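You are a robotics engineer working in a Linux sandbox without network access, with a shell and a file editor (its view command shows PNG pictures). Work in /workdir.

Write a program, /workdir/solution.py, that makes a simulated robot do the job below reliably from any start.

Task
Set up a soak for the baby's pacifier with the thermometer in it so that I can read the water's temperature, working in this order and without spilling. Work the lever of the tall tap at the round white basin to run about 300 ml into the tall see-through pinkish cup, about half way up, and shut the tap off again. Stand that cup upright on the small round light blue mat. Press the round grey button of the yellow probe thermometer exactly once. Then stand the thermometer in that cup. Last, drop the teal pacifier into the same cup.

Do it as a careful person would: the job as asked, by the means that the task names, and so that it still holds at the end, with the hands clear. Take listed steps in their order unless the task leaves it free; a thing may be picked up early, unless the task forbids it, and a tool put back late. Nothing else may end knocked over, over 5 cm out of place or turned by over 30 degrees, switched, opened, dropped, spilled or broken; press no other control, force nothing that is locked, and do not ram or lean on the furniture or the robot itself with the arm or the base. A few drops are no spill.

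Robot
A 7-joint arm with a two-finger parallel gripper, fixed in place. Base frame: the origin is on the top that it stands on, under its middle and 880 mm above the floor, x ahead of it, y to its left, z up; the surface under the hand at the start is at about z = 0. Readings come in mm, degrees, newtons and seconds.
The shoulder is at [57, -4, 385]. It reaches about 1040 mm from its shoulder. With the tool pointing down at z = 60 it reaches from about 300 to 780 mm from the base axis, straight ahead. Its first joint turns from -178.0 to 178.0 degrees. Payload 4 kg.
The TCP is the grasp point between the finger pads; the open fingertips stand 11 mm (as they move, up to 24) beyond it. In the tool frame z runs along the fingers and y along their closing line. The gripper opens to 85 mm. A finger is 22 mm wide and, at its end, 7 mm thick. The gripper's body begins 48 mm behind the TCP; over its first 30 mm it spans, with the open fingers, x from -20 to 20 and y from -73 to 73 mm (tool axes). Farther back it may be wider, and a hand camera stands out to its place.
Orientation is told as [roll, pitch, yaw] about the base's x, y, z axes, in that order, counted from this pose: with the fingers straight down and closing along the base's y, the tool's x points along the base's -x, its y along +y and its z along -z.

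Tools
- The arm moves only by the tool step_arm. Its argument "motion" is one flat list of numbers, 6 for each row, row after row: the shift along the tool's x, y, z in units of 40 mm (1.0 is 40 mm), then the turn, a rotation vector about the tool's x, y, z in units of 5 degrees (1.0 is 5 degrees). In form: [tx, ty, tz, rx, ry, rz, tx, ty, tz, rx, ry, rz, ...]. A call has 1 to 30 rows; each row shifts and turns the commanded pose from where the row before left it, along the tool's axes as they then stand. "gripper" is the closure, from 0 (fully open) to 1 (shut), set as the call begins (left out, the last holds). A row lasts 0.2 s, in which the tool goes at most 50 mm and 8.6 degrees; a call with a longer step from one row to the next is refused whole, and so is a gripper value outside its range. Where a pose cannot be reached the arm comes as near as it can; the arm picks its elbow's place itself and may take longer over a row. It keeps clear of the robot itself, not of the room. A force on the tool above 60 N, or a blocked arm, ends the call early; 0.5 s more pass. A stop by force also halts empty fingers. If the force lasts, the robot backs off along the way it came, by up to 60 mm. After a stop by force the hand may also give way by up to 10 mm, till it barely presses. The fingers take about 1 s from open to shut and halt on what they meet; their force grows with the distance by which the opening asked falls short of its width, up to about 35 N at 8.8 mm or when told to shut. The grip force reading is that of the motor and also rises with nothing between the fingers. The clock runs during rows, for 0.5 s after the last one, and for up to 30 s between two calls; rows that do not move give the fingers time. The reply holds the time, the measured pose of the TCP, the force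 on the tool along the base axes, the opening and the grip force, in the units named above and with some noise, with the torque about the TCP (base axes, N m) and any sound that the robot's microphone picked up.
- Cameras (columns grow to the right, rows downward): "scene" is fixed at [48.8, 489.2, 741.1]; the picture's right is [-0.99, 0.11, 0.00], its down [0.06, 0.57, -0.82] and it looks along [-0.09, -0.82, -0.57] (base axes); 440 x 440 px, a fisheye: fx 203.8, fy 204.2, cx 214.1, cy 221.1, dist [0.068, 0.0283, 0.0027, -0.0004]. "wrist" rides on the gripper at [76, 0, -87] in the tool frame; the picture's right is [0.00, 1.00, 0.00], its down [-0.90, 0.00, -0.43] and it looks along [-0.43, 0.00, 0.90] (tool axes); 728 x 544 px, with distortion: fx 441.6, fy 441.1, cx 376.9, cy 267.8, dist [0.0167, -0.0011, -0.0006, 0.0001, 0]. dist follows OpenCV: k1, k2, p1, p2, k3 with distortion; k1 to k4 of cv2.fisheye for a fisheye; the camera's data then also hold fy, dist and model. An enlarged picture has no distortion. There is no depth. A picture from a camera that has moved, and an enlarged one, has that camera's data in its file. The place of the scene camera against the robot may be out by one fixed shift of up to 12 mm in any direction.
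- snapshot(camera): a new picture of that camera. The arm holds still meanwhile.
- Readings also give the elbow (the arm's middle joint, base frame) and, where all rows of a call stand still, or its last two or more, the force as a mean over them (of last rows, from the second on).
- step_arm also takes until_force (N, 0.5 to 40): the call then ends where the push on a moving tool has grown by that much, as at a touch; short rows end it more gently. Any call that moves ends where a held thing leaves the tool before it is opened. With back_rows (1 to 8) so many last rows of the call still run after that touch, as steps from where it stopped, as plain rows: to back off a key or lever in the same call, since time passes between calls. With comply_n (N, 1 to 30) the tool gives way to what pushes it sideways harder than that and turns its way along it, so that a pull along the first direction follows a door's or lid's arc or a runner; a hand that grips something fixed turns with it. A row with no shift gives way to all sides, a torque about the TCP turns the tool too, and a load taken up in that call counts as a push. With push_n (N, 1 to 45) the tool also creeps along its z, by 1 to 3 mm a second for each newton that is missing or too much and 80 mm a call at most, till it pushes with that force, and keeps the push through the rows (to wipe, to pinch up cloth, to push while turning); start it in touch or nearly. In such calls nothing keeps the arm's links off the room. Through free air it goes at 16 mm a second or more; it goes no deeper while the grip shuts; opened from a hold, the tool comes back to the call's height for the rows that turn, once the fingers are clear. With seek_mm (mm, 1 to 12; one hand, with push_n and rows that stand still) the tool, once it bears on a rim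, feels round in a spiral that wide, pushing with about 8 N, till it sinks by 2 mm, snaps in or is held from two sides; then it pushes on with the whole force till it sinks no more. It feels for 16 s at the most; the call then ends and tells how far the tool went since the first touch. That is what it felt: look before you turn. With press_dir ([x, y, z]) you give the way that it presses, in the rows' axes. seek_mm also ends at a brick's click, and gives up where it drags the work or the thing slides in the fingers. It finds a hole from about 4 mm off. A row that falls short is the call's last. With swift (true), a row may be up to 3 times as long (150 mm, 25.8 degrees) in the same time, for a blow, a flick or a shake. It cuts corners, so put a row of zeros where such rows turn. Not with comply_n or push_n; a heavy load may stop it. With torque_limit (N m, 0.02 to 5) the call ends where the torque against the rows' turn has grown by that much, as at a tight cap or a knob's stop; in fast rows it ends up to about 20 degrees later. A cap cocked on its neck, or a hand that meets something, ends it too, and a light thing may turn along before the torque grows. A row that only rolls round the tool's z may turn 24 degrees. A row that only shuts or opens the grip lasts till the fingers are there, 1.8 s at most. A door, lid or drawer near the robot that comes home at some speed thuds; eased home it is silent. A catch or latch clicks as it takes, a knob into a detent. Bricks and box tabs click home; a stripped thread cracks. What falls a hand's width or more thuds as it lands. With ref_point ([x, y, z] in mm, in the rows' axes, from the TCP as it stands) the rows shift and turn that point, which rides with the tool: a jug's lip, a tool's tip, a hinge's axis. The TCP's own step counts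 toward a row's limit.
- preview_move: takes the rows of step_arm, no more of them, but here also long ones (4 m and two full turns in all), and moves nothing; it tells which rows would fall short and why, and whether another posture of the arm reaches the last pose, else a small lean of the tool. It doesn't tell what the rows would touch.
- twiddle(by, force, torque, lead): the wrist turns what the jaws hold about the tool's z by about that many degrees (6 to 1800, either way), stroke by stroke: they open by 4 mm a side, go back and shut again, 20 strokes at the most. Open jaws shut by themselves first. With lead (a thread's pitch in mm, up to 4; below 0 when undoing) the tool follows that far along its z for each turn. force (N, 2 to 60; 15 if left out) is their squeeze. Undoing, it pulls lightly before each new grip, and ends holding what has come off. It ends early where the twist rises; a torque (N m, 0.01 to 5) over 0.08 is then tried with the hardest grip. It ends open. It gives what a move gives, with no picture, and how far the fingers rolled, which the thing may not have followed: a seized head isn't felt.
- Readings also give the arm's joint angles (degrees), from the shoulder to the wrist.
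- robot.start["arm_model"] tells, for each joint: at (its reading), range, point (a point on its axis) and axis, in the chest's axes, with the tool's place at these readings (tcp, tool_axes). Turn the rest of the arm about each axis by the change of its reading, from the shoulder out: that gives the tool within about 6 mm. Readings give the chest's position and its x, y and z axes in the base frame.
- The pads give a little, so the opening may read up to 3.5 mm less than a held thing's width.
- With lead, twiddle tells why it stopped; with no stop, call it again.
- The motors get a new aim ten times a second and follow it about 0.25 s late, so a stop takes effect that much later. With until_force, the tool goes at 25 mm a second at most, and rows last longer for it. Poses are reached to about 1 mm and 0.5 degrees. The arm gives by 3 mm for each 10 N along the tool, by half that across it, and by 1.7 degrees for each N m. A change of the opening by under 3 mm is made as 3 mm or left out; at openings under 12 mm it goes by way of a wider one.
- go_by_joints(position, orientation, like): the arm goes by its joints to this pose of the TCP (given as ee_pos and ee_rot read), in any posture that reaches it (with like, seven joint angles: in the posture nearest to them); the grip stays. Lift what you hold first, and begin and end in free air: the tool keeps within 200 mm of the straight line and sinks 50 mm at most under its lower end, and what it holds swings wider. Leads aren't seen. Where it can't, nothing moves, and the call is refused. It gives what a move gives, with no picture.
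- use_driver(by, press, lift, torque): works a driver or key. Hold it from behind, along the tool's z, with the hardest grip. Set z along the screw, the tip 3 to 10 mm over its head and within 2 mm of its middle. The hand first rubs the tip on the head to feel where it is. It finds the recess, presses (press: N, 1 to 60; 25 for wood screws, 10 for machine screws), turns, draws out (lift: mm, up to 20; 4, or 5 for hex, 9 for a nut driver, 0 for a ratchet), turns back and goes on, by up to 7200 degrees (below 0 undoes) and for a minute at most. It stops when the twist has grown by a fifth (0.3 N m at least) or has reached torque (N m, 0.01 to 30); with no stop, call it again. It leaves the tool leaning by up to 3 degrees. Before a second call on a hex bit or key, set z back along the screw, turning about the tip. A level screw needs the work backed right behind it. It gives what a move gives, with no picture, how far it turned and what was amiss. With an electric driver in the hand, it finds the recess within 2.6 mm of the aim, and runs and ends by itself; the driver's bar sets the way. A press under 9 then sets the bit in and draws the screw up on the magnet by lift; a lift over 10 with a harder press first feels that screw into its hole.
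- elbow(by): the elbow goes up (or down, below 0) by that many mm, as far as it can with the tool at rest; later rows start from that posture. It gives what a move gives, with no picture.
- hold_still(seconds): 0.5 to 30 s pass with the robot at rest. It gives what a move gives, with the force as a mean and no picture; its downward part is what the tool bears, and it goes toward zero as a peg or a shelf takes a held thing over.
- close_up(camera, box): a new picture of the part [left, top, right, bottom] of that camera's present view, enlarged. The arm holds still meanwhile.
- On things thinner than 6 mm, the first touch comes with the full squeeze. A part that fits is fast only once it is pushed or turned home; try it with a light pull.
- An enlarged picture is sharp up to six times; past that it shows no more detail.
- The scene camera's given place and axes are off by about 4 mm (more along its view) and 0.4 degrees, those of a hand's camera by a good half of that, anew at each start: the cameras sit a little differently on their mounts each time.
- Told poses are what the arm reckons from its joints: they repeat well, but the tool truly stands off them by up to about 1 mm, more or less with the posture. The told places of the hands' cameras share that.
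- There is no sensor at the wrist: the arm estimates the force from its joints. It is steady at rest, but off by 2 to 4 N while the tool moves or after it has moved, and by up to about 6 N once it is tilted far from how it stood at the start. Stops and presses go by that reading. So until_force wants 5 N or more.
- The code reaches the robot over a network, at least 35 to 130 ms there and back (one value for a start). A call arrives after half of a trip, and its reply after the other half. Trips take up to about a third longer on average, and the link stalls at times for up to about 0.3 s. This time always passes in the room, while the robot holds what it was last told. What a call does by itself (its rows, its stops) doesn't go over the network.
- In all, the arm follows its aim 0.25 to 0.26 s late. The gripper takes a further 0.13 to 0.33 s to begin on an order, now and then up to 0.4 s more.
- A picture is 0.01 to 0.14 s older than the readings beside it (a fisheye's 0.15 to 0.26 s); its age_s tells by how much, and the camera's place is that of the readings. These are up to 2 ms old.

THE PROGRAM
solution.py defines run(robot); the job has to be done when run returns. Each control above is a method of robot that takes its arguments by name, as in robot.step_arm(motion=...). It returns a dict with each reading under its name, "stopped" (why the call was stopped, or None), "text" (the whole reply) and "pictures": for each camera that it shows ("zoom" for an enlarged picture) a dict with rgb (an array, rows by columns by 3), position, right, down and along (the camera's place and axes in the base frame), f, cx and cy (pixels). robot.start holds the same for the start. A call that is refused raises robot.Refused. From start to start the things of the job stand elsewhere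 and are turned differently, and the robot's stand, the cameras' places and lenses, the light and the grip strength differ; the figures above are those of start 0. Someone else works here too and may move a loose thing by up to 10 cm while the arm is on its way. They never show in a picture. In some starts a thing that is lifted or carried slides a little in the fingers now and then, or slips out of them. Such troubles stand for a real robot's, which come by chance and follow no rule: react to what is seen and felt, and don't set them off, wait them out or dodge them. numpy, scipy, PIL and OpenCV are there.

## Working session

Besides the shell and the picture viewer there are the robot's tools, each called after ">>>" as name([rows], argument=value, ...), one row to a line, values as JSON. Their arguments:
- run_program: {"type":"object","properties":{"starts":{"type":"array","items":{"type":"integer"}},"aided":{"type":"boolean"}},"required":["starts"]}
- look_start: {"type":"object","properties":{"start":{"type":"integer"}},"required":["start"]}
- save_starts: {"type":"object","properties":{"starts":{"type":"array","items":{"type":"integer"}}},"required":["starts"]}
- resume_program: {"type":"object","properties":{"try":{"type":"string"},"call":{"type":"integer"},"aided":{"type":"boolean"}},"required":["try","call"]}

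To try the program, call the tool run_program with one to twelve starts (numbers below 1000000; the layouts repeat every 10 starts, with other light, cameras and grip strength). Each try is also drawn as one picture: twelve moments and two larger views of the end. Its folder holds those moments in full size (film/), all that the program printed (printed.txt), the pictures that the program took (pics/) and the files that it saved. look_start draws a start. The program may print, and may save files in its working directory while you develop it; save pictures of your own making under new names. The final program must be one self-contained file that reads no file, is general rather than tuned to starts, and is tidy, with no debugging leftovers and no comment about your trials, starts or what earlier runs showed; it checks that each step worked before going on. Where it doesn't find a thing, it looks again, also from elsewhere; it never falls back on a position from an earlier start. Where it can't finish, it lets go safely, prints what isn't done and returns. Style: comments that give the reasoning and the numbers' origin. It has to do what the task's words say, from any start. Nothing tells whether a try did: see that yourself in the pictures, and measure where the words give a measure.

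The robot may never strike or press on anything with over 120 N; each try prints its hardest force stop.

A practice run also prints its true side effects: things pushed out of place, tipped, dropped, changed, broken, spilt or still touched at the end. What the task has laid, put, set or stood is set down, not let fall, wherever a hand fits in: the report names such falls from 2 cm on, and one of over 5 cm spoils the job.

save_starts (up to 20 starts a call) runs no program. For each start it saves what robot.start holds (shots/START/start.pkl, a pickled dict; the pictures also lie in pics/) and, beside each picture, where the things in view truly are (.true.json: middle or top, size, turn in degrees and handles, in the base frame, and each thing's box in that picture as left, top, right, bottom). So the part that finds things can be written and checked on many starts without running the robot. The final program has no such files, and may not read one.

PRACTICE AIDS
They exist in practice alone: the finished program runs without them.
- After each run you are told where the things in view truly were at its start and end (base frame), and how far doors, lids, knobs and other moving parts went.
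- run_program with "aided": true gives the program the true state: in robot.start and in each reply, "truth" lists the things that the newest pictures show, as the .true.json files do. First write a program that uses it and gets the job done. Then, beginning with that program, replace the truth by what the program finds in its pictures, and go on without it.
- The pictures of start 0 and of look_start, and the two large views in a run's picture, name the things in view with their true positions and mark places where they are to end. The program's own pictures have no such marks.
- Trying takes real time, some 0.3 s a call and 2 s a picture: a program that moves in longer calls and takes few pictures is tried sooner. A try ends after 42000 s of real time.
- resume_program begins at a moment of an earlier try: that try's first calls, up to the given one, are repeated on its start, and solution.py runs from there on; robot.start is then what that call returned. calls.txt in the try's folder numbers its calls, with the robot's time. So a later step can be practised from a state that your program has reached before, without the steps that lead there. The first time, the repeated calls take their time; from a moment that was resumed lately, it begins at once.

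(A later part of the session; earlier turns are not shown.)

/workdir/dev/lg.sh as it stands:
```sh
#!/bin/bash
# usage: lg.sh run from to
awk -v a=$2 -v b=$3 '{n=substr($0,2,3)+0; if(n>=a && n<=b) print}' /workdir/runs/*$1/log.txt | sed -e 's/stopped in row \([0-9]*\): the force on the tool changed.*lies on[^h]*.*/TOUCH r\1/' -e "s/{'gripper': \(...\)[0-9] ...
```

>>> run_program(starts=[120,121,122,123,124,125,126,127,128,129])

```text
start 120: the program ran to its end; ended at 446 s after 223 calls; force stops 0; side effects: none; picture: runs/021_start120/film.png
truly, at the start (base frame, mm): measuring cup middle [739.0, 50.0, 68.0], turned -90.0 degrees; drip mat middle [627.0, -34.0, 2.0], turned -73.0 degrees; probe thermometer start button middle [333.0, -18.0, 16.0], slid to -0.0 (shut 0.0, open 2.0); probe thermometer middle [274.0, -62.0, 7.0], turned -143.0 degrees; pacifier middle [681.0, -233.0, 17.0], turned 180.0 degrees
truly, at the end (base frame, mm): measuring cup middle [626.0, -32.0, 72.0], turned -81.0 degrees; drip mat middle [627.0, -34.0, 2.0], turned -73.0 degrees; probe thermometer start button middle [657.0, -22.0, 155.0], slid to -0.0 (shut 0.0, open 2.0); probe thermometer middle [635.0, -29.0, 85.0], turned -163.0 degrees; pacifier middle [607.0, -37.0, 76.0], turned 147.0 degrees; gold bangle middle [520.0, -225.0, 9.0], turned -180.0 degrees; jewelry dish middle [480.0, -225.0, 7.0], turned -180.0 degrees; silver brooch middle [440.0, -250.0, 11.0], turned 180.0 degrees; battery middle [540.0, -310.0, 25.0], turned -180.0 degrees; rechargeable battery middle [580.0, -330.0, 25.0], turned -180.0 degrees; dental retainer middle [343.0, -228.0, 5.0], turned -160.0 degrees; automatic soap dispenser middle [615.0, -369.0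, 85.0], turned -180.0 degrees; ultrasonic cleaner lid middle [400.0, -414.0, 106.0], turned to -0.0 degrees (shut 0.0, open 105.0); worn toothbrush head middle [210.0, -312.0, 186.0], turned 180.0 degrees; ultrasonic cleaner middle [400.0, -400.0, 50.0], turned -180.0 degrees
truly, parts that move: probe thermometer start button slides from 0 (shut) to 2 (open) mm: -0 at the start, -0 to -0 on the way, -0 at the end; battery cover turns from 0 (shut) to 120 (open) degrees: -0 at the start, -0 to -0 on the way, -0 at the end; counter tap turns from 0 (shut) to 45 (open) degrees: 0 at the start, 0 to 12.9 on the way, 0 at the end; ultrasonic cleaner lid turns from 0 (shut) to 105 (open) degrees: -0 at the start, -0 to -0 on the way, -0 at the end; lens solution bottle lid turns from 0 (shut) to 150 (open) degrees: -0 at the start, -0 to -0 on the way, -0 at the end; ultrasonic cleaner start button slides from 0 (shut) to 3 (open) mm: -0 at the start, -0 to -0 on the way, -0 at the end; electric toothbrush start button slides from 0 (shut) to 2 (open) mm: -0 at the start, -0 to -0 on the way, -0 at the end; nail care drawer slides from 0 (shut) to 380 (open) mm: 0 at the start, 0 to 0 on the way, 0 at the end
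The cup holds about 292 ml.
All done.

start 121: the program ran to its end; ended at 378 s after 190 calls; force stops 0; side effects: none; picture: runs/021_start121/film.png
truly, at the start (base frame, mm): measuring cup middle [641.0, 59.0, 68.0], turned 63.0 degrees; drip mat middle [533.0, -153.0, 2.0], turned -123.0 degrees; probe thermometer start button middle [425.0, 86.0, 16.0], slid to -0.0 (shut 0.0, open 2.0); probe thermometer middle [441.0, 15.0, 7.0], turned -77.0 degrees; pacifier middle [555.0, -60.0, 17.0], turned 70.0 degrees; battery cover middle [515.0, -418.0, 162.0], turned to -0.0 degrees (shut 0.0, open 120.0); gold bangle middle [420.0, -225.0, 9.0], turned 180.0 degrees; jewelry dish middle [380.0, -225.0, 7.0], turned 180.0 degrees; battery middle [440.0, -310.0, 25.0], turned 180.0 degrees; automatic soap dispenser middle [515.0, -369.0, 85.0], turned 180.0 degrees; silver brooch middle [340.0, -250.0, 11.0], turned 180.0 degrees; rechargeable battery middle [480.0, -330.0, 25.0], turned 180.0 degrees; ultrasonic cleaner lid middle [300.0, -414.0, 106.0], turned to -0.0 degrees (shut 0.0, open 105.0); ultrasonic cleaner start button middle [240.0, -332.0, 53.0], slid to -0.0 (shut 0.0, open 3.0)
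truly, at the end (base frame, mm): measuring cup middle [533.0, -149.0, 72.0], turned -7.0 degrees; drip mat middle [533.0, -153.0, 2.0], turned -123.0 degrees; probe thermometer start button middle [566.0, -143.0, 153.0], slid to -0.0 (shut 0.0, open 2.0); probe thermometer middle [541.0, -147.0, 84.0], turned -171.0 degrees; pacifier middle [521.0, -144.0, 84.0], turned 27.0 degrees; battery cover middle [515.0, -418.0, 162.0], turned to -0.0 degrees (shut 0.0, open 120.0); gold bangle middle [420.0, -225.0, 9.0], turned 180.0 degrees; battery middle [440.0, -310.0, 25.0], turned 180.0 degrees; jewelry dish middle [380.0, -225.0, 7.0], turned 180.0 degrees; silver brooch middle [340.0, -250.0, 11.0], turned 180.0 degrees; rechargeable battery middle [480.0, -330.0, 25.0], turned 180.0 degrees; automatic soap dispenser middle [515.0, -369.0, 85.0], turned 180.0 degrees; ultrasonic cleaner lid middle [300.0, -414.0, 106.0], turned to -0.0 degrees (shut 0.0, open 105.0); ultrasonic cleaner start button middle [240.0, -332.0, 53.0], slid to -0.0 (shut 0.0, open 3.0); dental retainer middle [243.0, -228.0, 5.0], turned -160.0 degrees; ultrasonic cleaner middle [300.0, -400.0, 50.0], turned 180.0 degrees
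truly, parts that move: probe thermometer start button slides from 0 (shut) to 2 (open) mm: -0 at the start, -0 to -0 on the way, -0 at the end; battery cover turns from 0 (shut) to 120 (open) degrees: -0 at the start, -0 to -0 on the way, -0 at the end; ultrasonic cleaner lid turns from 0 (shut) to 105 (open) degrees: -0 at the start, -0 to -0 on the way, -0 at the end; ultrasonic cleaner start button slides from 0 (shut) to 3 (open) mm: -0 at the start, -0 to -0 on the way, -0 at the end; counter tap turns from 0 (shut) to 45 (open) degrees: 0 at the start, 0 to 12.8 on the way, 0 at the end; electric toothbrush start button slides from 0 (shut) to 2 (open) mm: -0 at the start, -0 to -0 on the way, -0 at the end; nail care drawer slides from 0 (shut) to 380 (open) mm: 0 at the start, 0 to 0 on the way, 0 at the end
The cup holds about 302 ml.
All done.

start 122: the program ran to its end; ended at 579 s after 276 calls; force stops 0; side effects: clear cup tipped; picture: runs/021_start122/film.png
truly, at the start (base frame, mm): measuring cup middle [548.0, -447.0, 68.0], turned -134.0 degrees; drip mat middle [325.0, -572.0, 2.0], turned 3.0 degrees; probe thermometer start button middle [222.0, -217.0, 16.0], slid to -0.0 (shut 0.0, open 2.0); probe thermometer middle [273.0, -269.0, 7.0], turned -46.0 degrees; pacifier middle [401.0, -471.0, 17.0], turned -112.0 degrees; worn toothbrush head middle [-72.0, -369.0, 186.0], turned 135.0 degrees; toothpaste tube lid middle [-39.0, -686.0, 483.0], turned to -0.0 degrees (shut 0.0, open 150.0); toothpaste tube middle [-40.0, -687.0, 558.0], turned 144.0 degrees; lens solution bottle middle [-196.0, -531.0, 546.0], turned 153.0 degrees; ultrasonic cleaner lid middle [-10.0, -576.0, 106.0], turned to -0.0 degrees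 (shut 0.0, open 105.0); ultrasonic cleaner start button middle [6.0, -475.0, 53.0], slid to -0.0 (shut 0.0, open 3.0); electric toothbrush middle [-74.0, -371.0, 83.0], turned 135.0 degrees; dental retainer middle [81.0, -403.0, 5.0], turned 155.0 degrees; silver brooch middle [134.0, -488.0, 11.0], turned 135.0 degrees; battery cover middle [140.0, -730.0, 162.0], turned to -0.0 degrees (shut 0.0, open 120.0); retainer tablet middle [11.0, -414.0, 5.0], turned -135.0 degrees
truly, at the end (base frame, mm): drip mat middle [325.0, -572.0, 2.0], turned 3.0 degrees; probe thermometer start button middle [222.0, -217.0, 16.0], slid to -0.0 (shut 0.0, open 2.0); probe thermometer middle [273.0, -269.0, 7.0], turned -46.0 degrees; pacifier middle [401.0, -471.0, 17.0], turned -112.0 degrees; gold bangle middle [209.0, -527.0, 9.0], turned 135.0 degrees; battery cover middle [140.0, -730.0, 162.0], turned to -0.0 degrees (shut 0.0, open 120.0); jewelry dish middle [180.0, -498.0, 7.0], turned 135.0 degrees; silver brooch middle [134.0, -488.0, 11.0], turned 135.0 degrees; battery middle [163.0, -601.0, 25.0], turned 135.0 degrees; rechargeable battery middle [177.0, -643.0, 25.0], turned 135.0 degrees; automatic soap dispenser middle [174.0, -696.0, 85.0], turned 135.0 degrees; worn toothbrush head middle [-72.0, -369.0, 186.0], turned 135.0 degrees; ultrasonic cleaner lid middle [-10.0, -576.0, 106.0], turned to -0.0 degrees (shut 0.0, open 105.0); dental retainer middle [81.0, -403.0, 5.0], turned 155.0 degrees; toothpaste tube lid middle [-39.0, -686.0, 483.0], turned to -0.0 degrees (shut 0.0, open 150.0); ultrasonic cleaner start button middle [6.0, -475.0, 53.0], slid to -0.0 (shut 0.0, open 3.0)
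truly, parts that move: probe thermometer start button slides from 0 (shut) to 2 (open) mm: -0 at the start, -0 to -0 on the way, -0 at the end; toothpaste tube lid turns from 0 (shut) to 150 (open) degrees: -0 at the start, -0 to -0 on the way, -0 at the end; ultrasonic cleaner lid turns from 0 (shut) to 105 (open) degrees: -0 at the start, -0 to -0 on the way, -0 at the end; ultrasonic cleaner start button slides from 0 (shut) to 3 (open) mm: -0 at the start, -0 to -0 on the way, -0 at the end; battery cover turns from 0 (shut) to 120 (open) degrees: -0 at the start, -0 to -0 on the way, -0 at the end; counter tap turns from 0 (shut) to 45 (open) degrees: 0 at the start, 0 to 0 on the way, 0 at the end; electric toothbrush start button slides from 0 (shut) to 2 (open) mm: -0 at the start, -0 to -0 on the way, -0 at the end
Trying to run 300 ml into the cup: the arm did not get to [ 459. -683.  287.] (stopped in row 9: the held thing left the tool; the commanded pose is now the measured one).
Trying to run 300 ml into the cup: the cup was not found.
Trying to run 300 ml into the cup: the cup was not found.
Trying to run 300 ml into the cup: the cup was not found.
Trying to run 300 ml into the cup: the cup was not found.
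Trying to run 300 ml into the cup: the cup was not found.
Not done: run 300 ml into the cup; stand the cup on the mat; press the thermometer's button; stand the thermometer in the cup; drop the pacifier into the cup.

start 123: the program ran to its end; ended at 417 s after 214 calls; force stops 0; side effects: none; picture: runs/021_start123/film.png
truly, at the start (base frame, mm): measuring cup middle [445.0, 513.0, 68.0], turned 59.0 degrees; drip mat middle [524.0, 367.0, 2.0], turned 84.0 degrees; probe thermometer start button middle [330.0, 250.0, 16.0], slid to -0.0 (shut 0.0, open 2.0); probe thermometer middle [262.0, 224.0, 7.0], turned -159.0 degrees
truly, at the end (base frame, mm): measuring cup middle [521.0, 371.0, 72.0], turned 38.0 degrees; drip mat middle [524.0, 367.0, 2.0], turned 84.0 degrees; probe thermometer start button middle [540.0, 399.0, 153.0], slid to -0.0 (shut 0.0, open 2.0); probe thermometer middle [527.0, 378.0, 84.0], turned -122.0 degrees; pacifier middle [499.0, 355.0, 70.0], turned -11.0 degrees; battery cover middle [692.0, 101.0, 162.0], turned to -0.0 degrees (shut 0.0, open 120.0); gold bangle middle [491.0, 173.0, 9.0], turned -135.0 degrees; battery middle [566.0, 127.0, 25.0], turned -135.0 degrees; jewelry dish middle [463.0, 145.0, 7.0], turned -135.0 degrees; rechargeable battery middle [608.0, 141.0, 25.0], turned -135.0 degrees; automatic soap dispenser middle [660.0, 137.0, 85.0], turned -139.0 degrees; silver brooch middle [453.0, 99.0, 11.0], turned -135.0 degrees; ultrasonic cleaner lid middle [540.0, -45.0, 106.0], turned to -0.0 degrees (shut 0.0, open 105.0); dental retainer middle [368.0, 46.0, 5.0], turned -115.0 degrees; ultrasonic cleaner middle [531.0, -36.0, 50.0], turned -135.0 degrees; worn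 toothbrush head middle [334.0, -108.0, 186.0], turned -135.0 degrees
truly, parts that move: probe thermometer start button slides from 0 (shut) to 2 (open) mm: -0 at the start, -0 to -0 on the way, -0 at the end; battery cover turns from 0 (shut) to 120 (open) degrees: -0 at the start, -0 to 0.1 on the way, -0 at the end; counter tap turns from 0 (shut) to 45 (open) degrees: 0 at the start, 0 to 13.3 on the way, 0 at the end; ultrasonic cleaner lid turns from 0 (shut) to 105 (open) degrees: -0 at the start, -0 to -0 on the way, -0 at the end; ultrasonic cleaner start button slides from 0 (shut) to 3 (open) mm: -0 at the start, -0 to -0 on the way, -0 at the end; electric toothbrush start button slides from 0 (shut) to 2 (open) mm: -0 at the start, -0 to -0 on the way, -0 at the end; nail care drawer slides from 0 (shut) to 380 (open) mm: 0 at the start, 0 to 0 on the way, 0 at the end; tweezers leg turns from 0 (shut) to 6 (open) degrees: -0 at the start, -0 to -0 on the way, -0 at the end
The cup holds about 301 ml.
All done.

start 124: the program ran to its end; ended at 351 s after 181 calls; force stops 0; side effects: none; picture: runs/021_start124/film.png
truly, at the start (base frame, mm): measuring cup middle [814.0, 48.0, 68.0], turned -161.0 degrees; drip mat middle [516.0, 42.0, 2.0], turned 167.0 degrees; probe thermometer start button middle [373.0, 13.0, 16.0], slid to -0.0 (shut 0.0, open 2.0); probe thermometer middle [377.0, -60.0, 7.0], turned -87.0 degrees; pacifier middle [754.0, -434.0, 17.0], turned -55.0 degrees
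truly, at the end (base frame, mm): measuring cup middle [517.0, 45.0, 72.0], turned 132.0 degrees; drip mat middle [516.0, 42.0, 2.0], turned 167.0 degrees; probe thermometer start button middle [373.0, 13.0, 16.0], slid to -0.0 (shut 0.0, open 2.0); probe thermometer middle [377.0, -60.0, 7.0], turned -87.0 degrees; pacifier middle [754.0, -434.0, 17.0], turned -55.0 degrees; dental retainer middle [343.0, -228.0, 5.0], turned -160.0 degrees; silver brooch middle [440.0, -250.0, 11.0], turned 180.0 degrees; jewelry dish middle [480.0, -225.0, 7.0], turned -180.0 degrees; retainer tablet middle [300.0, -285.0, 5.0], turned -90.0 degrees; gold bangle middle [520.0, -225.0, 9.0], turned -180.0 degrees; ultrasonic cleaner start button middle [340.0, -332.0, 53.0], slid to -0.0 (shut 0.0, open 3.0); electric toothbrush middle [210.0, -315.0, 83.0], turned 180.0 degrees; battery middle [540.0, -310.0, 25.0], turned -180.0 degrees; used toothbrush middle [99.0, -230.0, 9.0], turned -177.0 degrees; nail care drawer middle [320.0, -78.0, -177.0], slid to 0.0 (shut 0.0, open 380.0); ultrasonic cleaner lid middle [400.0, -414.0, 106.0], turned to -0.0 degrees (shut 0.0, open 105.0)
truly, parts that move: probe thermometer start button slides from 0 (shut) to 2 (open) mm: -0 at the start, -0 to -0 on the way, -0 at the end; toothpaste tube lid turns from 0 (shut) to 150 (open) degrees: -0 at the start, -0 to -0 on the way, -0 at the end; battery cover turns from 0 (shut) to 120 (open) degrees: -0 at the start, -0 to -0 on the way, -0 at the end; counter tap turns from 0 (shut) to 45 (open) degrees: 0 at the start, 0 to 13 on the way, 0 at the end; ultrasonic cleaner lid turns from 0 (shut) to 105 (open) degrees: -0 at the start, -0 to -0 on the way, -0 at the end; ultrasonic cleaner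 start button slides from 0 (shut) to 3 (open) mm: -0 at the start, -0 to -0 on the way, -0 at the end; electric toothbrush start button slides from 0 (shut) to 2 (open) mm: -0 at the start, -0 to -0 on the way, -0 at the end; nail care drawer slides from 0 (shut) to 380 (open) mm: 0 at the start, 0 to 0 on the way, 0 at the end
The cup holds about 308 ml.
Trying to stand the thermometer in the cup: the arm has no clear way to the thermometer.
Trying to stand the thermometer in the cup: the arm has no clear way to the thermometer.
Trying to stand the thermometer in the cup: the arm has no clear way to the thermometer.
Trying to stand the thermometer in the cup: the arm has no clear way to the thermometer.
Trying to stand the thermometer in the cup: the arm has no clear way to the thermometer.
Trying to stand the thermometer in the cup: the arm has no clear way to the thermometer.
Not done: stand the thermometer in the cup; drop the pacifier into the cup.

start 125: the program ran to its end; ended at 455 s after 232 calls; force stops 0; side effects: none; picture: runs/021_start125/film.png
truly, at the start (base frame, mm): measuring cup middle [354.0, 432.0, 68.0], turned 168.0 degrees; drip mat middle [600.0, 307.0, 2.0], turned 151.0 degrees; probe thermometer start button middle [284.0, 195.0, 16.0], slid to -0.0 (shut 0.0, open 2.0); probe thermometer middle [224.0, 154.0, 7.0], turned -146.0 degrees; pacifier middle [449.0, 289.0, 17.0], turned -72.0 degrees
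truly, at the end (base frame, mm): measuring cup middle [604.0, 310.0, 72.0], turned 130.0 degrees; drip mat middle [600.0, 307.0, 2.0], turned 151.0 degrees; probe thermometer start button middle [632.0, 326.0, 154.0], slid to -0.0 (shut 0.0, open 2.0); probe thermometer middle [611.0, 312.0, 85.0], turned -148.0 degrees; pacifier middle [580.0, 297.0, 65.0], turned -76.0 degrees; battery cover middle [730.0, 140.0, 162.0], turned to -0.0 degrees (shut 0.0, open 120.0); automatic soap dispenser middle [696.0, 174.0, 85.0], turned -135.0 degrees; battery middle [601.0, 163.0, 25.0], turned -135.0 degrees; rechargeable battery middle [643.0, 177.0, 25.0], turned -135.0 degrees; gold bangle middle [527.0, 209.0, 9.0], turned -135.0 degrees; jewelry dish middle [498.0, 181.0, 7.0], turned -135.0 degrees; ultrasonic cleaner lid middle [576.0, -10.0, 106.0], turned to -0.0 degrees (shut 0.0, open 105.0); silver brooch middle [488.0, 135.0, 11.0], turned -135.0 degrees; ultrasonic cleaner start button middle [475.0, 6.0, 53.0], slid to -0.0 (shut 0.0, open 3.0); ultrasonic cleaner middle [566.0, 0.0, 50.0], turned -135.0 degrees; toothpaste tube lid middle [686.0, -39.0, 483.0], turned to -0.0 degrees (shut 0.0, open 150.0)
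truly, parts that move: probe thermometer start button slides from 0 (shut) to 2 (open) mm: -0 at the start, -0 to -0 on the way, -0 at the end; toothpaste tube lid turns from 0 (shut) to 150 (open) degrees: -0 at the start, -0 to -0 on the way, -0 at the end; toothpaste tube lid turns from 0 (shut) to 150 (open) degrees: -0 at the start, -0 to -0 on the way, -0 at the end; battery cover turns from 0 (shut) to 120 (open) degrees: -0 at the start, -0 to -0 on the way, -0 at the end; counter tap turns from 0 (shut) to 45 (open) degrees: 0 at the start, 0 to 12.9 on the way, 0 at the end; ultrasonic cleaner lid turns from 0 (shut) to 105 (open) degrees: -0 at the start, -0 to -0 on the way, -0 at the end; ultrasonic cleaner start button slides from 0 (shut) to 3 (open) mm: -0 at the start, -0 to -0 on the way, -0 at the end; toothpaste tube lid turns from 0 (shut) to 150 (open) degrees: -0 at the start, -0 to -0 on the way, -0 at the end
The cup holds about 307 ml.
Trying to stand the thermometer in the cup: the fingers closed to 0 mm, so not on the thermometer.
All done.

start 126: the program ran to its end; ended at 503 s after 254 calls; force stops 0; side effects: none; picture: runs/021_start126/film.png
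truly, at the start (base frame, mm): measuring cup middle [682.0, 56.0, 68.0], turned 118.0 degrees; drip mat middle [498.0, -72.0, 2.0], turned -133.0 degrees; probe thermometer middle [370.0, 42.0, 7.0], turned -62.0 degrees; pacifier middle [617.0, -94.0, 17.0], turned -12.0 degrees; battery cover middle [515.0, -418.0, 162.0], turned to -0.0 degrees (shut 0.0, open 120.0); battery charger plug middle [400.0, -626.0, 210.0], turned 180.0 degrees; ultrasonic cleaner lid middle [300.0, -414.0, 106.0], turned to -0.0 degrees (shut 0.0, open 105.0); automatic soap dispenser middle [515.0, -369.0, 85.0], turned 180.0 degrees; ultrasonic cleaner plug middle [260.0, -626.0, 210.0], turned 180.0 degrees; battery middle [440.0, -310.0, 25.0], turned 180.0 degrees; rechargeable battery middle [480.0, -330.0, 25.0], turned 180.0 degrees; ultrasonic cleaner middle [300.0, -400.0, 50.0], turned 180.0 degrees; gold bangle middle [420.0, -225.0, 9.0], turned 180.0 degrees; silver brooch middle [340.0, -250.0, 11.0], turned 180.0 degrees; jewelry dish middle [380.0, -225.0, 7.0], turned 180.0 degrees; battery charger cord middle [399.0, -590.0, 59.0]
truly, at the end (base frame, mm): measuring cup middle [503.0, -65.0, 72.0], turned 87.0 degrees; drip mat middle [498.0, -72.0, 2.0], turned -133.0 degrees; probe thermometer start button middle [496.0, -33.0, 153.0], slid to -0.0 (shut 0.0, open 2.0); probe thermometer middle [499.0, -58.0, 84.0], turned -83.0 degrees; pacifier middle [617.0, -94.0, 17.0], turned -12.0 degrees; gold bangle middle [420.0, -225.0, 9.0], turned 180.0 degrees; jewelry dish middle [380.0, -225.0, 7.0], turned 180.0 degrees; silver brooch middle [340.0, -250.0, 11.0], turned 180.0 degrees; battery middle [440.0, -310.0, 25.0], turned 180.0 degrees; dental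 retainer middle [243.0, -228.0, 5.0], turned -160.0 degrees; battery cover middle [515.0, -418.0, 162.0], turned to -0.0 degrees (shut 0.0, open 120.0); rechargeable battery middle [480.0, -330.0, 25.0], turned 180.0 degrees; ultrasonic cleaner lid middle [300.0, -414.0, 106.0], turned to -0.0 degrees (shut 0.0, open 105.0); automatic soap dispenser middle [515.0, -369.0, 85.0], turned 180.0 degrees; retainer tablet middle [200.0, -285.0, 5.0], turned -90.0 degrees; ultrasonic cleaner middle [300.0, -400.0, 50.0], turned 180.0 degrees
truly, parts that move: battery cover turns from 0 (shut) to 120 (open) degrees: -0 at the start, -0 to -0 on the way, -0 at the end; ultrasonic cleaner lid turns from 0 (shut) to 105 (open) degrees: -0 at the start, -0 to -0 on the way, -0 at the end; toothpaste tube lid turns from 0 (shut) to 150 (open) degrees: -0 at the start, -0 to -0 on the way, -0 at the end; counter tap turns from 0 (shut) to 45 (open) degrees: 0 at the start, 0 to 13.5 on the way, 0 at the end; ultrasonic cleaner start button slides from 0 (shut) to 3 (open) mm: -0 at the start, -0 to -0 on the way, -0 at the end; probe thermometer start button slides from 0 (shut) to 2 (open) mm: -0 at the start, -0 to -0 on the way, -0 at the end; electric toothbrush start button slides from 0 (shut) to 2 (open) mm: -0 at the start, -0 to -0 on the way, -0 at the end; nail care drawer slides from 0 (shut) to 380 (open) mm: 0 at the start, 0 to 0 on the way, 0 at the end
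The cup holds about 301 ml.
Trying to drop the pacifier into the cup: the pacifier was never where it had just been seen.
Trying to drop the pacifier into the cup: the arm has no clear way to the cup.
Trying to drop the pacifier into the cup: the arm has no clear way to the cup.
Trying to drop the pacifier into the cup: the arm has no clear way to the cup.
Trying to drop the pacifier into the cup: the arm has no clear way to the cup.
Trying to drop the pacifier into the cup: the arm has no clear way to the cup.
Not done: drop the pacifier into the cup.

start 127: the program ran to its end; ended at 1344 s after 659 calls; force stops 0; side effects: none; picture: runs/021_start127/film.png
truly, at the start (base frame, mm): measuring cup middle [468.0, 552.0, 68.0], turned 61.0 degrees; drip mat middle [604.0, 341.0, 2.0], turned -65.0 degrees; probe thermometer start button middle [386.0, 228.0, 16.0], slid to -0.0 (shut 0.0, open 2.0); probe thermometer middle [324.0, 189.0, 7.0], turned -148.0 degrees; pacifier middle [770.0, 241.0, 17.0], turned 19.0 degrees
truly, at the end (base frame, mm): measuring cup middle [594.0, 343.0, 72.0], turned 41.0 degrees; drip mat middle [604.0, 341.0, 2.0], turned -65.0 degrees; probe thermometer middle [614.0, 354.0, 90.0], turned -152.0 degrees; pacifier middle [770.0, 241.0, 17.0], turned 19.0 degrees; battery cover middle [727.0, 140.0, 162.0], turned to -0.0 degrees (shut 0.0, open 120.0); automatic soap dispenser middle [691.0, 172.0, 85.0], turned -132.0 degrees; counter tap middle [952.0, 273.0, 152.0], turned to 0.0 degrees (shut 0.0, open 45.0); rechargeable battery middle [643.0, 177.0, 25.0], turned -135.0 degrees; battery middle [601.0, 163.0, 25.0], turned -135.0 degrees; battery charger middle [750.0, 21.0, 21.0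], turned -135.0 degrees; gold bangle middle [527.0, 209.0, 9.0], turned -135.0 degrees; battery charger plug middle [796.0, -89.0, 210.0], turned -135.0 degrees; battery charger cord middle [770.0, -64.0, 59.0]; ultrasonic cleaner lid middle [576.0, -10.0, 106.0], turned to -0.0 degrees (shut 0.0, open 105.0); jewelry dish middle [498.0, 181.0, 7.0], turned -135.0 degrees; silver brooch middle [488.0, 135.0, 11.0], turned -135.0 degrees
truly, parts that move: probe thermometer start button slides from 0 (shut) to 2 (open) mm: -0 at the start, -0 to -0 on the way, -0 at the end; battery cover turns from 0 (shut) to 120 (open) degrees: -0 at the start, -0 to -0 on the way, -0 at the end; lens solution bottle lid turns from 0 (shut) to 150 (open) degrees: -0 at the start, -0 to -0 on the way, -0 at the end; counter tap turns from 0 (shut) to 45 (open) degrees: 0 at the start, 0 to 12.8 on the way, 0 at the end; ultrasonic cleaner lid turns from 0 (shut) to 105 (open) degrees: -0 at the start, -0 to -0 on the way, -0 at the end; ultrasonic cleaner start button slides from 0 (shut) to 3 (open) mm: -0 at the start, -0 to -0 on the way, -0 at the end; electric toothbrush start button slides from 0 (shut) to 2 (open) mm: -0 at the start, -0 to -0 on the way, -0 at the end; tweezers leg turns from 0 (shut) to 6 (open) degrees: -0 at the start, -0 to -0 on the way, -0 at the end
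The cup holds about 303 ml.
Trying to drop the pacifier into the cup: the pacifier was never where it had just been seen.
Trying to drop the pacifier into the cup: the pacifier was never where it had just been seen.
Trying to drop the pacifier into the cup: the pacifier was never where it had just been seen.
Trying to drop the pacifier into the cup: the pacifier was never where it had just been seen.
Trying to drop the pacifier into the cup: the pacifier was never where it had just been seen.
Trying to drop the pacifier into the cup: the pacifier was never where it had just been seen.
Not done: drop the pacifier into the cup.

start 128: the program ran to its end; ended at 399 s after 208 calls; force stops 0; side effects: none; picture: runs/021_start128/film.png
truly, at the start (base frame, mm): measuring cup middle [531.0, 66.0, 68.0], turned -87.0 degrees; drip mat middle [705.0, -4.0, 2.0], turned 99.0 degrees; probe thermometer start button middle [294.0, -36.0, 16.0], slid to -0.0 (shut 0.0, open 2.0); probe thermometer middle [361.0, -66.0, 7.0], turned -25.0 degrees; pacifier middle [557.0, -193.0, 17.0], turned 139.0 degrees; toothpaste tube middle [357.0, -514.0, 558.0], turned -171.0 degrees; battery cover middle [515.0, -417.0, 162.0], turned to -0.0 degrees (shut 0.0, open 120.0); toothpaste tube lid middle [258.0, -548.0, 483.0], turned to -0.0 degrees (shut 0.0, open 150.0); worn toothbrush head middle [110.0, -312.0, 186.0], turned 180.0 degrees; toothpaste tube middle [258.0, -549.0, 558.0], turned 174.0 degrees; ultrasonic cleaner lid middle [300.0, -414.0, 106.0], turned to -0.0 degrees (shut 0.0, open 105.0); gold bangle middle [420.0, -225.0, 9.0], turned -180.0 degrees; automatic soap dispenser middle [515.0, -369.0, 85.0], turned -180.0 degrees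; battery middle [440.0, -310.0, 25.0], turned -180.0 degrees; toothpaste tube middle [356.0, -589.0, 558.0], turned 169.0 degrees; jewelry dish middle [380.0, -225.0, 7.0], turned -180.0 degrees
truly, at the end (base frame, mm): measuring cup middle [706.0, 2.0, 72.0], turned -76.0 degrees; drip mat middle [705.0, -4.0, 2.0], turned 99.0 degrees; probe thermometer start button middle [353.0, 9.0, 16.0], slid to -0.0 (shut 0.0, open 2.0); probe thermometer middle [426.0, 0.0, 7.0], turned -8.0 degrees; pacifier middle [557.0, -193.0, 17.0], turned 139.0 degrees; gold bangle middle [420.0, -225.0, 9.0], turned -180.0 degrees; jewelry dish middle [380.0, -225.0, 7.0], turned -180.0 degrees; silver brooch middle [340.0, -250.0, 11.0], turned 180.0 degrees; dental retainer middle [243.0, -228.0, 5.0], turned -160.0 degrees; retainer tablet middle [200.0, -285.0, 5.0], turned -90.0 degrees; nail care drawer middle [220.0, -78.0, -177.0], slid to 0.0 (shut 0.0, open 380.0); automatic soap dispenser middle [515.0, -369.0, 85.0], turned -180.0 degrees; worn toothbrush head middle [110.0, -312.0, 186.0], turned 180.0 degrees; ultrasonic cleaner lid middle [300.0, -414.0, 106.0], turned to -0.0 degrees (shut 0.0, open 105.0); ultrasonic cleaner middle [300.0, -400.0, 50.0], turned -180.0 degrees; electric toothbrush middle [110.0, -315.0, 83.0], turned 180.0 degrees
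truly, parts that move: probe thermometer start button slides from 0 (shut) to 2 (open) mm: -0 at the start, -0 to -0 on the way, -0 at the end; battery cover turns from 0 (shut) to 120 (open) degrees: -0 at the start, -0 to -0 on the way, -0 at the end; toothpaste tube lid turns from 0 (shut) to 150 (open) degrees: -0 at the start, -0 to -0 on the way, -0 at the end; ultrasonic cleaner lid turns from 0 (shut) to 105 (open) degrees: -0 at the start, -0 to -0 on the way, -0 at the end; counter tap turns from 0 (shut) to 45 (open) degrees: 0 at the start, 0 to 13.1 on the way, 0 at the end; ultrasonic cleaner start button slides from 0 (shut) to 3 (open) mm: -0 at the start, -0 to -0 on the way, -0 at the end; electric toothbrush start button slides from 0 (shut) to 2 (open) mm: -0 at the start, -0 to -0 on the way, -0 at the end; nail care drawer slides from 0 (shut) to 380 (open) mm: 0 at the start, 0 to 0 on the way, 0 at the end
The cup holds about 301 ml.
Trying to stand the cup on the mat: the arm did not get to [ 714. -158.  287.] (stopped in row 9: the held thing left the tool; the commanded pose is now the measured one).
Trying to stand the thermometer in the cup: the arm has no clear way to the thermometer.
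Trying to stand the thermometer in the cup: the arm has no clear way to the thermometer.
Trying to stand the thermometer in the cup: the arm has no clear way to the thermometer.
Trying to stand the thermometer in the cup: the arm has no clear way to the thermometer.
Trying to stand the thermometer in the cup: the arm has no clear way to the thermometer.
Trying to stand the thermometer in the cup: the arm has no clear way to the thermometer.
Not done: stand the thermometer in the cup; drop the pacifier into the cup.

start 129: the program ran to its end; ended at 416 s after 205 calls; force stops 0; side effects: none; picture: runs/021_start129/film.png
truly, at the start (base frame, mm): measuring cup middle [702.0, 64.0, 68.0], turned 26.0 degrees; drip mat middle [665.0, -208.0, 2.0], turned -107.0 degrees; probe thermometer start button middle [347.0, 57.0, 16.0], slid to -0.0 (shut 0.0, open 2.0); probe thermometer middle [329.0, -14.0, 7.0], turned -104.0 degrees; pacifier middle [703.0, -453.0, 17.0], turned -27.0 degrees
truly, at the end (base frame, mm): measuring cup middle [660.0, -204.0, 72.0], turned -6.0 degrees; drip mat middle [665.0, -208.0, 2.0], turned -107.0 degrees; probe thermometer start button middle [691.0, -214.0, 163.0], slid to -0.0 (shut 0.0, open 2.0); probe thermometer middle [682.0, -211.0, 91.0], turned 162.0 degrees; pacifier middle [641.0, -212.0, 64.0], turned -51.0 degrees; battery cover middle [615.0, -418.0, 162.0], turned to -0.0 degrees (shut 0.0, open 120.0); automatic soap dispenser middle [615.0, -369.0, 85.0], turned -180.0 degrees; battery middle [540.0, -310.0, 25.0], turned 180.0 degrees; rechargeable battery middle [580.0, -330.0, 25.0], turned 180.0 degrees; gold bangle middle [520.0, -225.0, 9.0], turned 180.0 degrees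; jewelry dish middle [480.0, -225.0, 7.0], turned 180.0 degrees; ultrasonic cleaner lid middle [400.0, -414.0, 106.0], turned to -0.0 degrees (shut 0.0, open 105.0); silver brooch middle [440.0, -250.0, 11.0], turned 180.0 degrees; ultrasonic cleaner middle [400.0, -400.0, 50.0], turned 180.0 degrees; dental retainer middle [343.0, -228.0, 5.0], turned -160.0 degrees; worn toothbrush head middle [210.0, -313.0, 186.0], turned 180.0 degrees
truly, parts that move: probe thermometer start button slides from 0 (shut) to 2 (open) mm: -0 at the start, -0 to -0 on the way, -0 at the end; toothpaste tube lid turns from 0 (shut) to 150 (open) degrees: -0 at the start, -0 to -0 on the way, -0 at the end; counter tap turns from 0 (shut) to 45 (open) degrees: 0 at the start, 0 to 13 on the way, 0 at the end; ultrasonic cleaner lid turns from 0 (shut) to 105 (open) degrees: -0 at the start, -0 to -0 on the way, -0 at the end; battery cover turns from 0 (shut) to 120 (open) degrees: -0 at the start, -0 to -0 on the way, -0 at the end; ultrasonic cleaner start button slides from 0 (shut) to 3 (open) mm: -0 at the start, -0 to -0 on the way, -0 at the end; electric toothbrush start button slides from 0 (shut) to 2 (open) mm: -0 at the start, -0 to -0 on the way, -0 at the end; tweezers leg turns from 0 (shut) to 6 (open) degrees: -0 at the start, -0 to -0 on the way, -0 at the end
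The cup holds about 319 ml.
All done.
```

```bash
cd /workdir; dev/lg.sh 122 43 56 | grep -v "snap\|locate\|reach look\|come_over (cup" | cut -c1-150 | head -30; echo -----; n=$(grep "left the tool" runs/021_start128/log.txt | head -1 | cut -c2-4); dev/lg.sh 128 $((n-4)) $((n+22)) | grep -v "snap\|locate\|reach look\|come_over (cup" | cut -c1-150; for r in 120 121 123 124 125 126 127 129; do echo $r $(grep -A3 "< take (\[-[6-9][0-9]" runs/021_start$r/log.txt | grep -o " w [0-9.]*" | tr -d '\n') '|' $(grep -o "find_held_cup S(.*" runs/021_start$r/log.txt | sed 's/.*\], //' | tr -d '\n'); done
```

```text
[ 43 93.0] < find_cup S([ 546. -446.2 0. ], 0.63, 0.0) 
[ 44 94.1] step 1 p [ 569.7 -409.5 202.3] w 38.4 F [0.8 1.2 1.1] 
[ 44 94.1] < come_over (([ 570.5 -410. 202. ], arr(3, 3)), ([ 570.5 -410. 127. ], arr(3, 3))) 
[ 45 97.9] step 16 {'until_force': 8} p [ 571.2 -409.9 125.5] w 38.4 F [-0.1 1.1 1.8] 
[ 46 99.5] step 2 g1.0 p [ 571.4 -410.2 127.2] w 11.2 F [0.1 0.7 4.1] 
[ 46 99.5] < take ([-94.9 30.7 90.4], arr(3, 3)) 
[ 47 100.8] step 4 p [ 571.4 -409.7 151.5] w 10.9 F [-1.3 1.2 -0.3] 
[ 47 100.8] > carry_cup ([ 424.1 -847.3 12. ], False)
[ 48 107.2] step 9 p [ 570.7 -409.9 286.8] w 10.9 F [-0.1 1. -0.2] 
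[ 49 109.3] step 18 p [ 522.8 -526.4 286.6] w 0.0 F [0.3 1.4 1. ] stopped in row 9: the held thing left the tool; the commanded pose is now the measur
[ 49 109.3] < carry_cup FAILED the arm did not get to [ 459. -683. 287.] (stopped in row 9: the held thing left the tool; the commanded pose is now th
[ 49 109.3] < move_cup FAILED the arm did not get to [ 459. -683. 287.] (stopped in row 9: the held thing left the tool; the commanded pose is now the
[ 49 109.3] < cup_under_spout FAILED the arm did not get to [ 459. -683. 287.] (stopped in row 9: the held thing left the tool; the commanded pose is 
[ 49 109.3] < fill_cup FAILED the arm did not get to [ 459. -683. 287.] (stopped in row 9: the held thing left the tool; the commanded pose is now the
[ 49 109.3] > recover ()
[ 50 110.3] step 2 g1.0 p [ 522.3 -526.7 286.7] w 0.0 F [0.3 0.6 0.2] heard: thud
[ 50 110.3] > make_sure_tap_is_shut ()
[ 50 110.3] > fill_cup ()
[ 50 110.3] > cup_under_spout ()
[ 50 110.3] > move_cup ([ 424.1 -847.3 12. ])
[ 50 110.3] > take (cup, function, 38)
[ 51 112.8] go_b p [ 430.3 -351.1 273.3] w 0.0 F [-0.1 0.4 0.5] q [-55 22 -10 130 4 -14 3] heard: thud
[ 52 115.0] step 2 g0.0 p [ 430.4 -352.2 273.2] w 85.2 F [0.5 0.7 0.3] 
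[ 53 115.0] < find_cup S([ 435.8 -371.6 0. ], 0.21, 0.0) 
[ 54 120.9] go_b p [ 361.8 -480.8 355.3] w 85.2 F [-0.1 1.4 0.8] q [-96 40 -30 80 -27 62 96] 
[ 55 120.9] < find_cup S([ 475. -468.2 0. ], 0.18, 0.0) 
[ 56 125.7] go_b p [ 660.8 -495.9 441.2] w 85.2 F [-1.9 1. 0.9] q [-58 36 -26 85 -76 -5 82] 
-----
[ 98 208.9] step 1 p [ 817.5 -257.5 213.7] w 37.9 F [-2.1 1.1 4.1] 
[ 98 208.9] < come_over (([ 817.4 -257.6 214. ], arr(3, 3)), ([ 817.4 -257.6 139. ], arr(3, 3))) 
[ 99 212.4] step 15 {'until_force': 8} p [ 817.5 -257.4 139.3] w 37.9 F [-1.9 -0.2 3.8] 
[100 214.2] step 2 g1.0 p [ 817.4 -257.8 139.5] w 10.0 F [-1.5 -0.3 4.4] 
[100 214.2] < take ([-94.7 29.6 91.1], arr(3, 3)) 
[101 215.5] step 4 p [ 816.5 -257.5 164. ] w 10.0 F [-2.4 -0.5 -2.9] 
[101 215.5] > carry_cup ([704.9 -4.6 4. ], True)
[102 221.0] step 12 p [ 737.1 -180.4 257.9] w 0.0 F [-2. -1.4 3.7] stopped in row 9: the held thing left the tool; the commanded pose is now the measu
[102 221.0] < carry_cup FAILED the arm did not get to [ 714. -158. 287.] (stopped in row 9: the held thing left the tool; the commanded pose is now th
[102 221.0] < move_cup FAILED the arm did not get to [ 714. -158. 287.] (stopped in row 9: the held thing left the tool; the commanded pose is now the
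[102 221.0] < cup_on_mat FAILED the arm did not get to [ 714. -158. 287.] (stopped in row 9: the held thing left the tool; the commanded pose is now t
[102 221.0] > recover ()
[103 221.9] step 2 g1.0 p [ 737.4 -180.4 258.1] w 0.0 F [-2.5 -1.9 3.2] 
[103 221.9] > make_sure_tap_is_shut ()
[103 221.9] > cup_on_mat ()
[104 224.0] go_b p [602. -4.1 209.2] w 0.0 F [-1.9 0.5 2.8] q [ 0 32 0 119 -1 -3 1] 
[105 226.1] step 2 g0.0 p [602.3 -3.8 208.5] w 85.2 F [-2.3 0.2 2.3] 
[106 226.1] < find_mat S([705.1 -4.8 4. ], 0.75, 0.0) 
[106 226.1] > move_cup ([705.1 -4.8 4. ])
[106 226.1] > take (cup, function, 38)
[107 230.1] go_b p [ 606.7 -225.6 221.5] w 85.2 F [-3. 0.8 3.2] q [-24 46 0 131 4 -60 0] 
[108 230.1] < find_cup S([ 765.4 -185.4 12. ], 0.79, 0.0) 
[109 232.1] step 2 g0.5 p [ 606.6 -225.8 221.5] w 37.9 F [-3.1 0.7 3. ] 
[110 235.4] go_b p [ 771.9 -142.2 214. ] w 37.9 F [-2.4 0.8 3.1] q [ 1 48 14 96 -2 -11 -6] 
[110 235.4] < reach the cup way 0 of 11 cost 0.0 gap [60.] cpu 0.2
[111 235.4] < find_cup S([ 766.3 -183.1 12. ], 0.61, 0.0) 
[112 236.4] step 1 p [ 772.4 -139.9 213.9] w 37.9 F [-3. -1.5 3.5] 
[112 236.4] < come_over (([ 772.6 -139.8 214. ], arr(3, 3)), ([ 772.6 -139.8 139. ], arr(3, 3))) 
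[113 239.9] step 15 {'until_force': 8} p [ 771.8 -139.7 139.5] w 37.9 F [-1.8 -1.1 2.6] 
[114 241.5] step 2 g1.0 p [ 771.7 -139.7 140.4] w 9.6 F [-1.9 0.2 5.2] 
[114 241.5] < take ([-94.3 30.8 92.5], arr(3, 3)) 
[115 242.9] step 4 p [ 771.6 -139.6 164.5] w 9.6 F [-3.3 1.2 -1.6] 
[115 242.9] > carry_cup ([705.1 -4.8 4. ], True)
[116 248.1] step 9 p [ 708.4 -156.6 286.6] w 9.6 F [-1.9 2. -1.8] 
[117 251.5] step 14 p [660.5 -84.6 287.4] w 6.8 F [-1.4 -0.9 0.7] 
[118 251.5] < find_mat S([706.4 -5.9 4. ], 0.42, 0.0) 
[119 253.8] step 8 p [677.7 45.5 287.8] w 6.8 F [-1.7 1.2 1. ] 
[120 253.8] < find_held_cup S([705.7 6.3 154.9], 0.37, 0.0) 
[121 259.9] step 27 {'until_force': 8} p [672.1 46.4 155.8] w 6.8 F [-2.4 0.9 -0.6] 
[122 261.9] step 7 {'until_force': 6.0} p [678.7 33.8 156.2] w 6.8 F [-1.5 2. -1.5] 
[122 261.9] > set_down (([678.3 34. 131. ], arr(3, 3)))
[123 264.4] step 12 {'until_force': 6} p [677.7 33. 135.8] w 6.8 F [-2.5 -1.2 1. ] TOUCH r9
[124 265.5] step 5 {'until_force': 6} p [678.5 34.1 135.8] w 6.8 F [-1.7 0.1 2.7] TOUCH r2
[124 265.5] > release ((([678.5 34.1 210.8], arr(3, 3))))
120 w 10.9 w 10.9 w 9.6 w 9.6 w 28.1 w 28.1 | 0.31, 0.0) 0.39, 0.0)
121 w 10.4 w 10.4 w 9.5 w 9.5 w 28.1 | 0.36, 0.0) 0.36, 0.0)
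123 w 11.2 w 11.2 w 11.5 w 11.5 w 27.9 | 0.39, 0.0) 0.39, 0.0)
124 w 10.5 w 10.5 w 9.8 w 9.8 | 0.40, 0.0) 0.34, 0.0)
125 w 11.6 w 11.6 w 9.1 w 9.1 w 27.9 | 0.36, 0.0) 0.37, 0.0)
126 w 10.9 w 10.9 w 8.3 w 8.3 w 11.2 w 28.0 | 0.36, 0.0) 0.38, 0.0) 0.39, 0.0)
127 w 10.8 w 7.3 w 10.5 w 10.8 w 10.8 w 28.1 | 0.40, 0.0) 0.39, 0.0) 0.38, 0.0)
129 w 10.4 w 10.4 w 9.9 w 9.9 w 28.1 | 0.38, 0.0) 0.37, 0.0)
```

```bash
cd /workdir && ls && ls src dev && wc -l src/*.py && cat mk.sh
```

```text
__pycache__
dev
m_scene0.png
m_scene1.png
m_wrist0.png
m_wrist1.png
mk.sh
pics
runs
shots
solution.py
src
start0
t1.py
dev:
E.pkl
S.pkl
T.pkl
dbg.py
e1.py
e2.py
edges.py
l1.py
l10.py
l11.py
l2.py
l3.py
l4.py
l5.py
l6.py
l7.py
l8.py
l9.py
lg.sh
lib0.py
m1.py
m10.py
m2.py
m3.py
m4.py
m5.py
m6.py
m7.py
m8.py
m9.py
mk2.py
mont.py
off.py
pic.py
plan.py
plan2.py
plan3.py
show.sh
t10.py
t11.py
t12.py
t13.py
t14.py
t15.py
t16.py
t17.py
t18.py
t19.py
t2.py
t20.py
t3.py
t4.py
t5.py
t6.py
t7.py
t8.py
t9.py

src:
a_base.py
b_arm.py
c_view.py
d_find.py
e_grips.py
f_job.py
  172 src/a_base.py
  388 src/b_arm.py
  113 src/c_view.py
  343 src/d_find.py
  135 src/e_grips.py
  536 src/f_job.py
 1687 total
#!/bin/bash
cd /workdir
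cat src/[a-x]_*.py > solution.py
if [ "$1" != "final" ]; then cat dev/dbg.py >> solution.py; fi
python -m py_compile solution.py && wc -l solution.py
```

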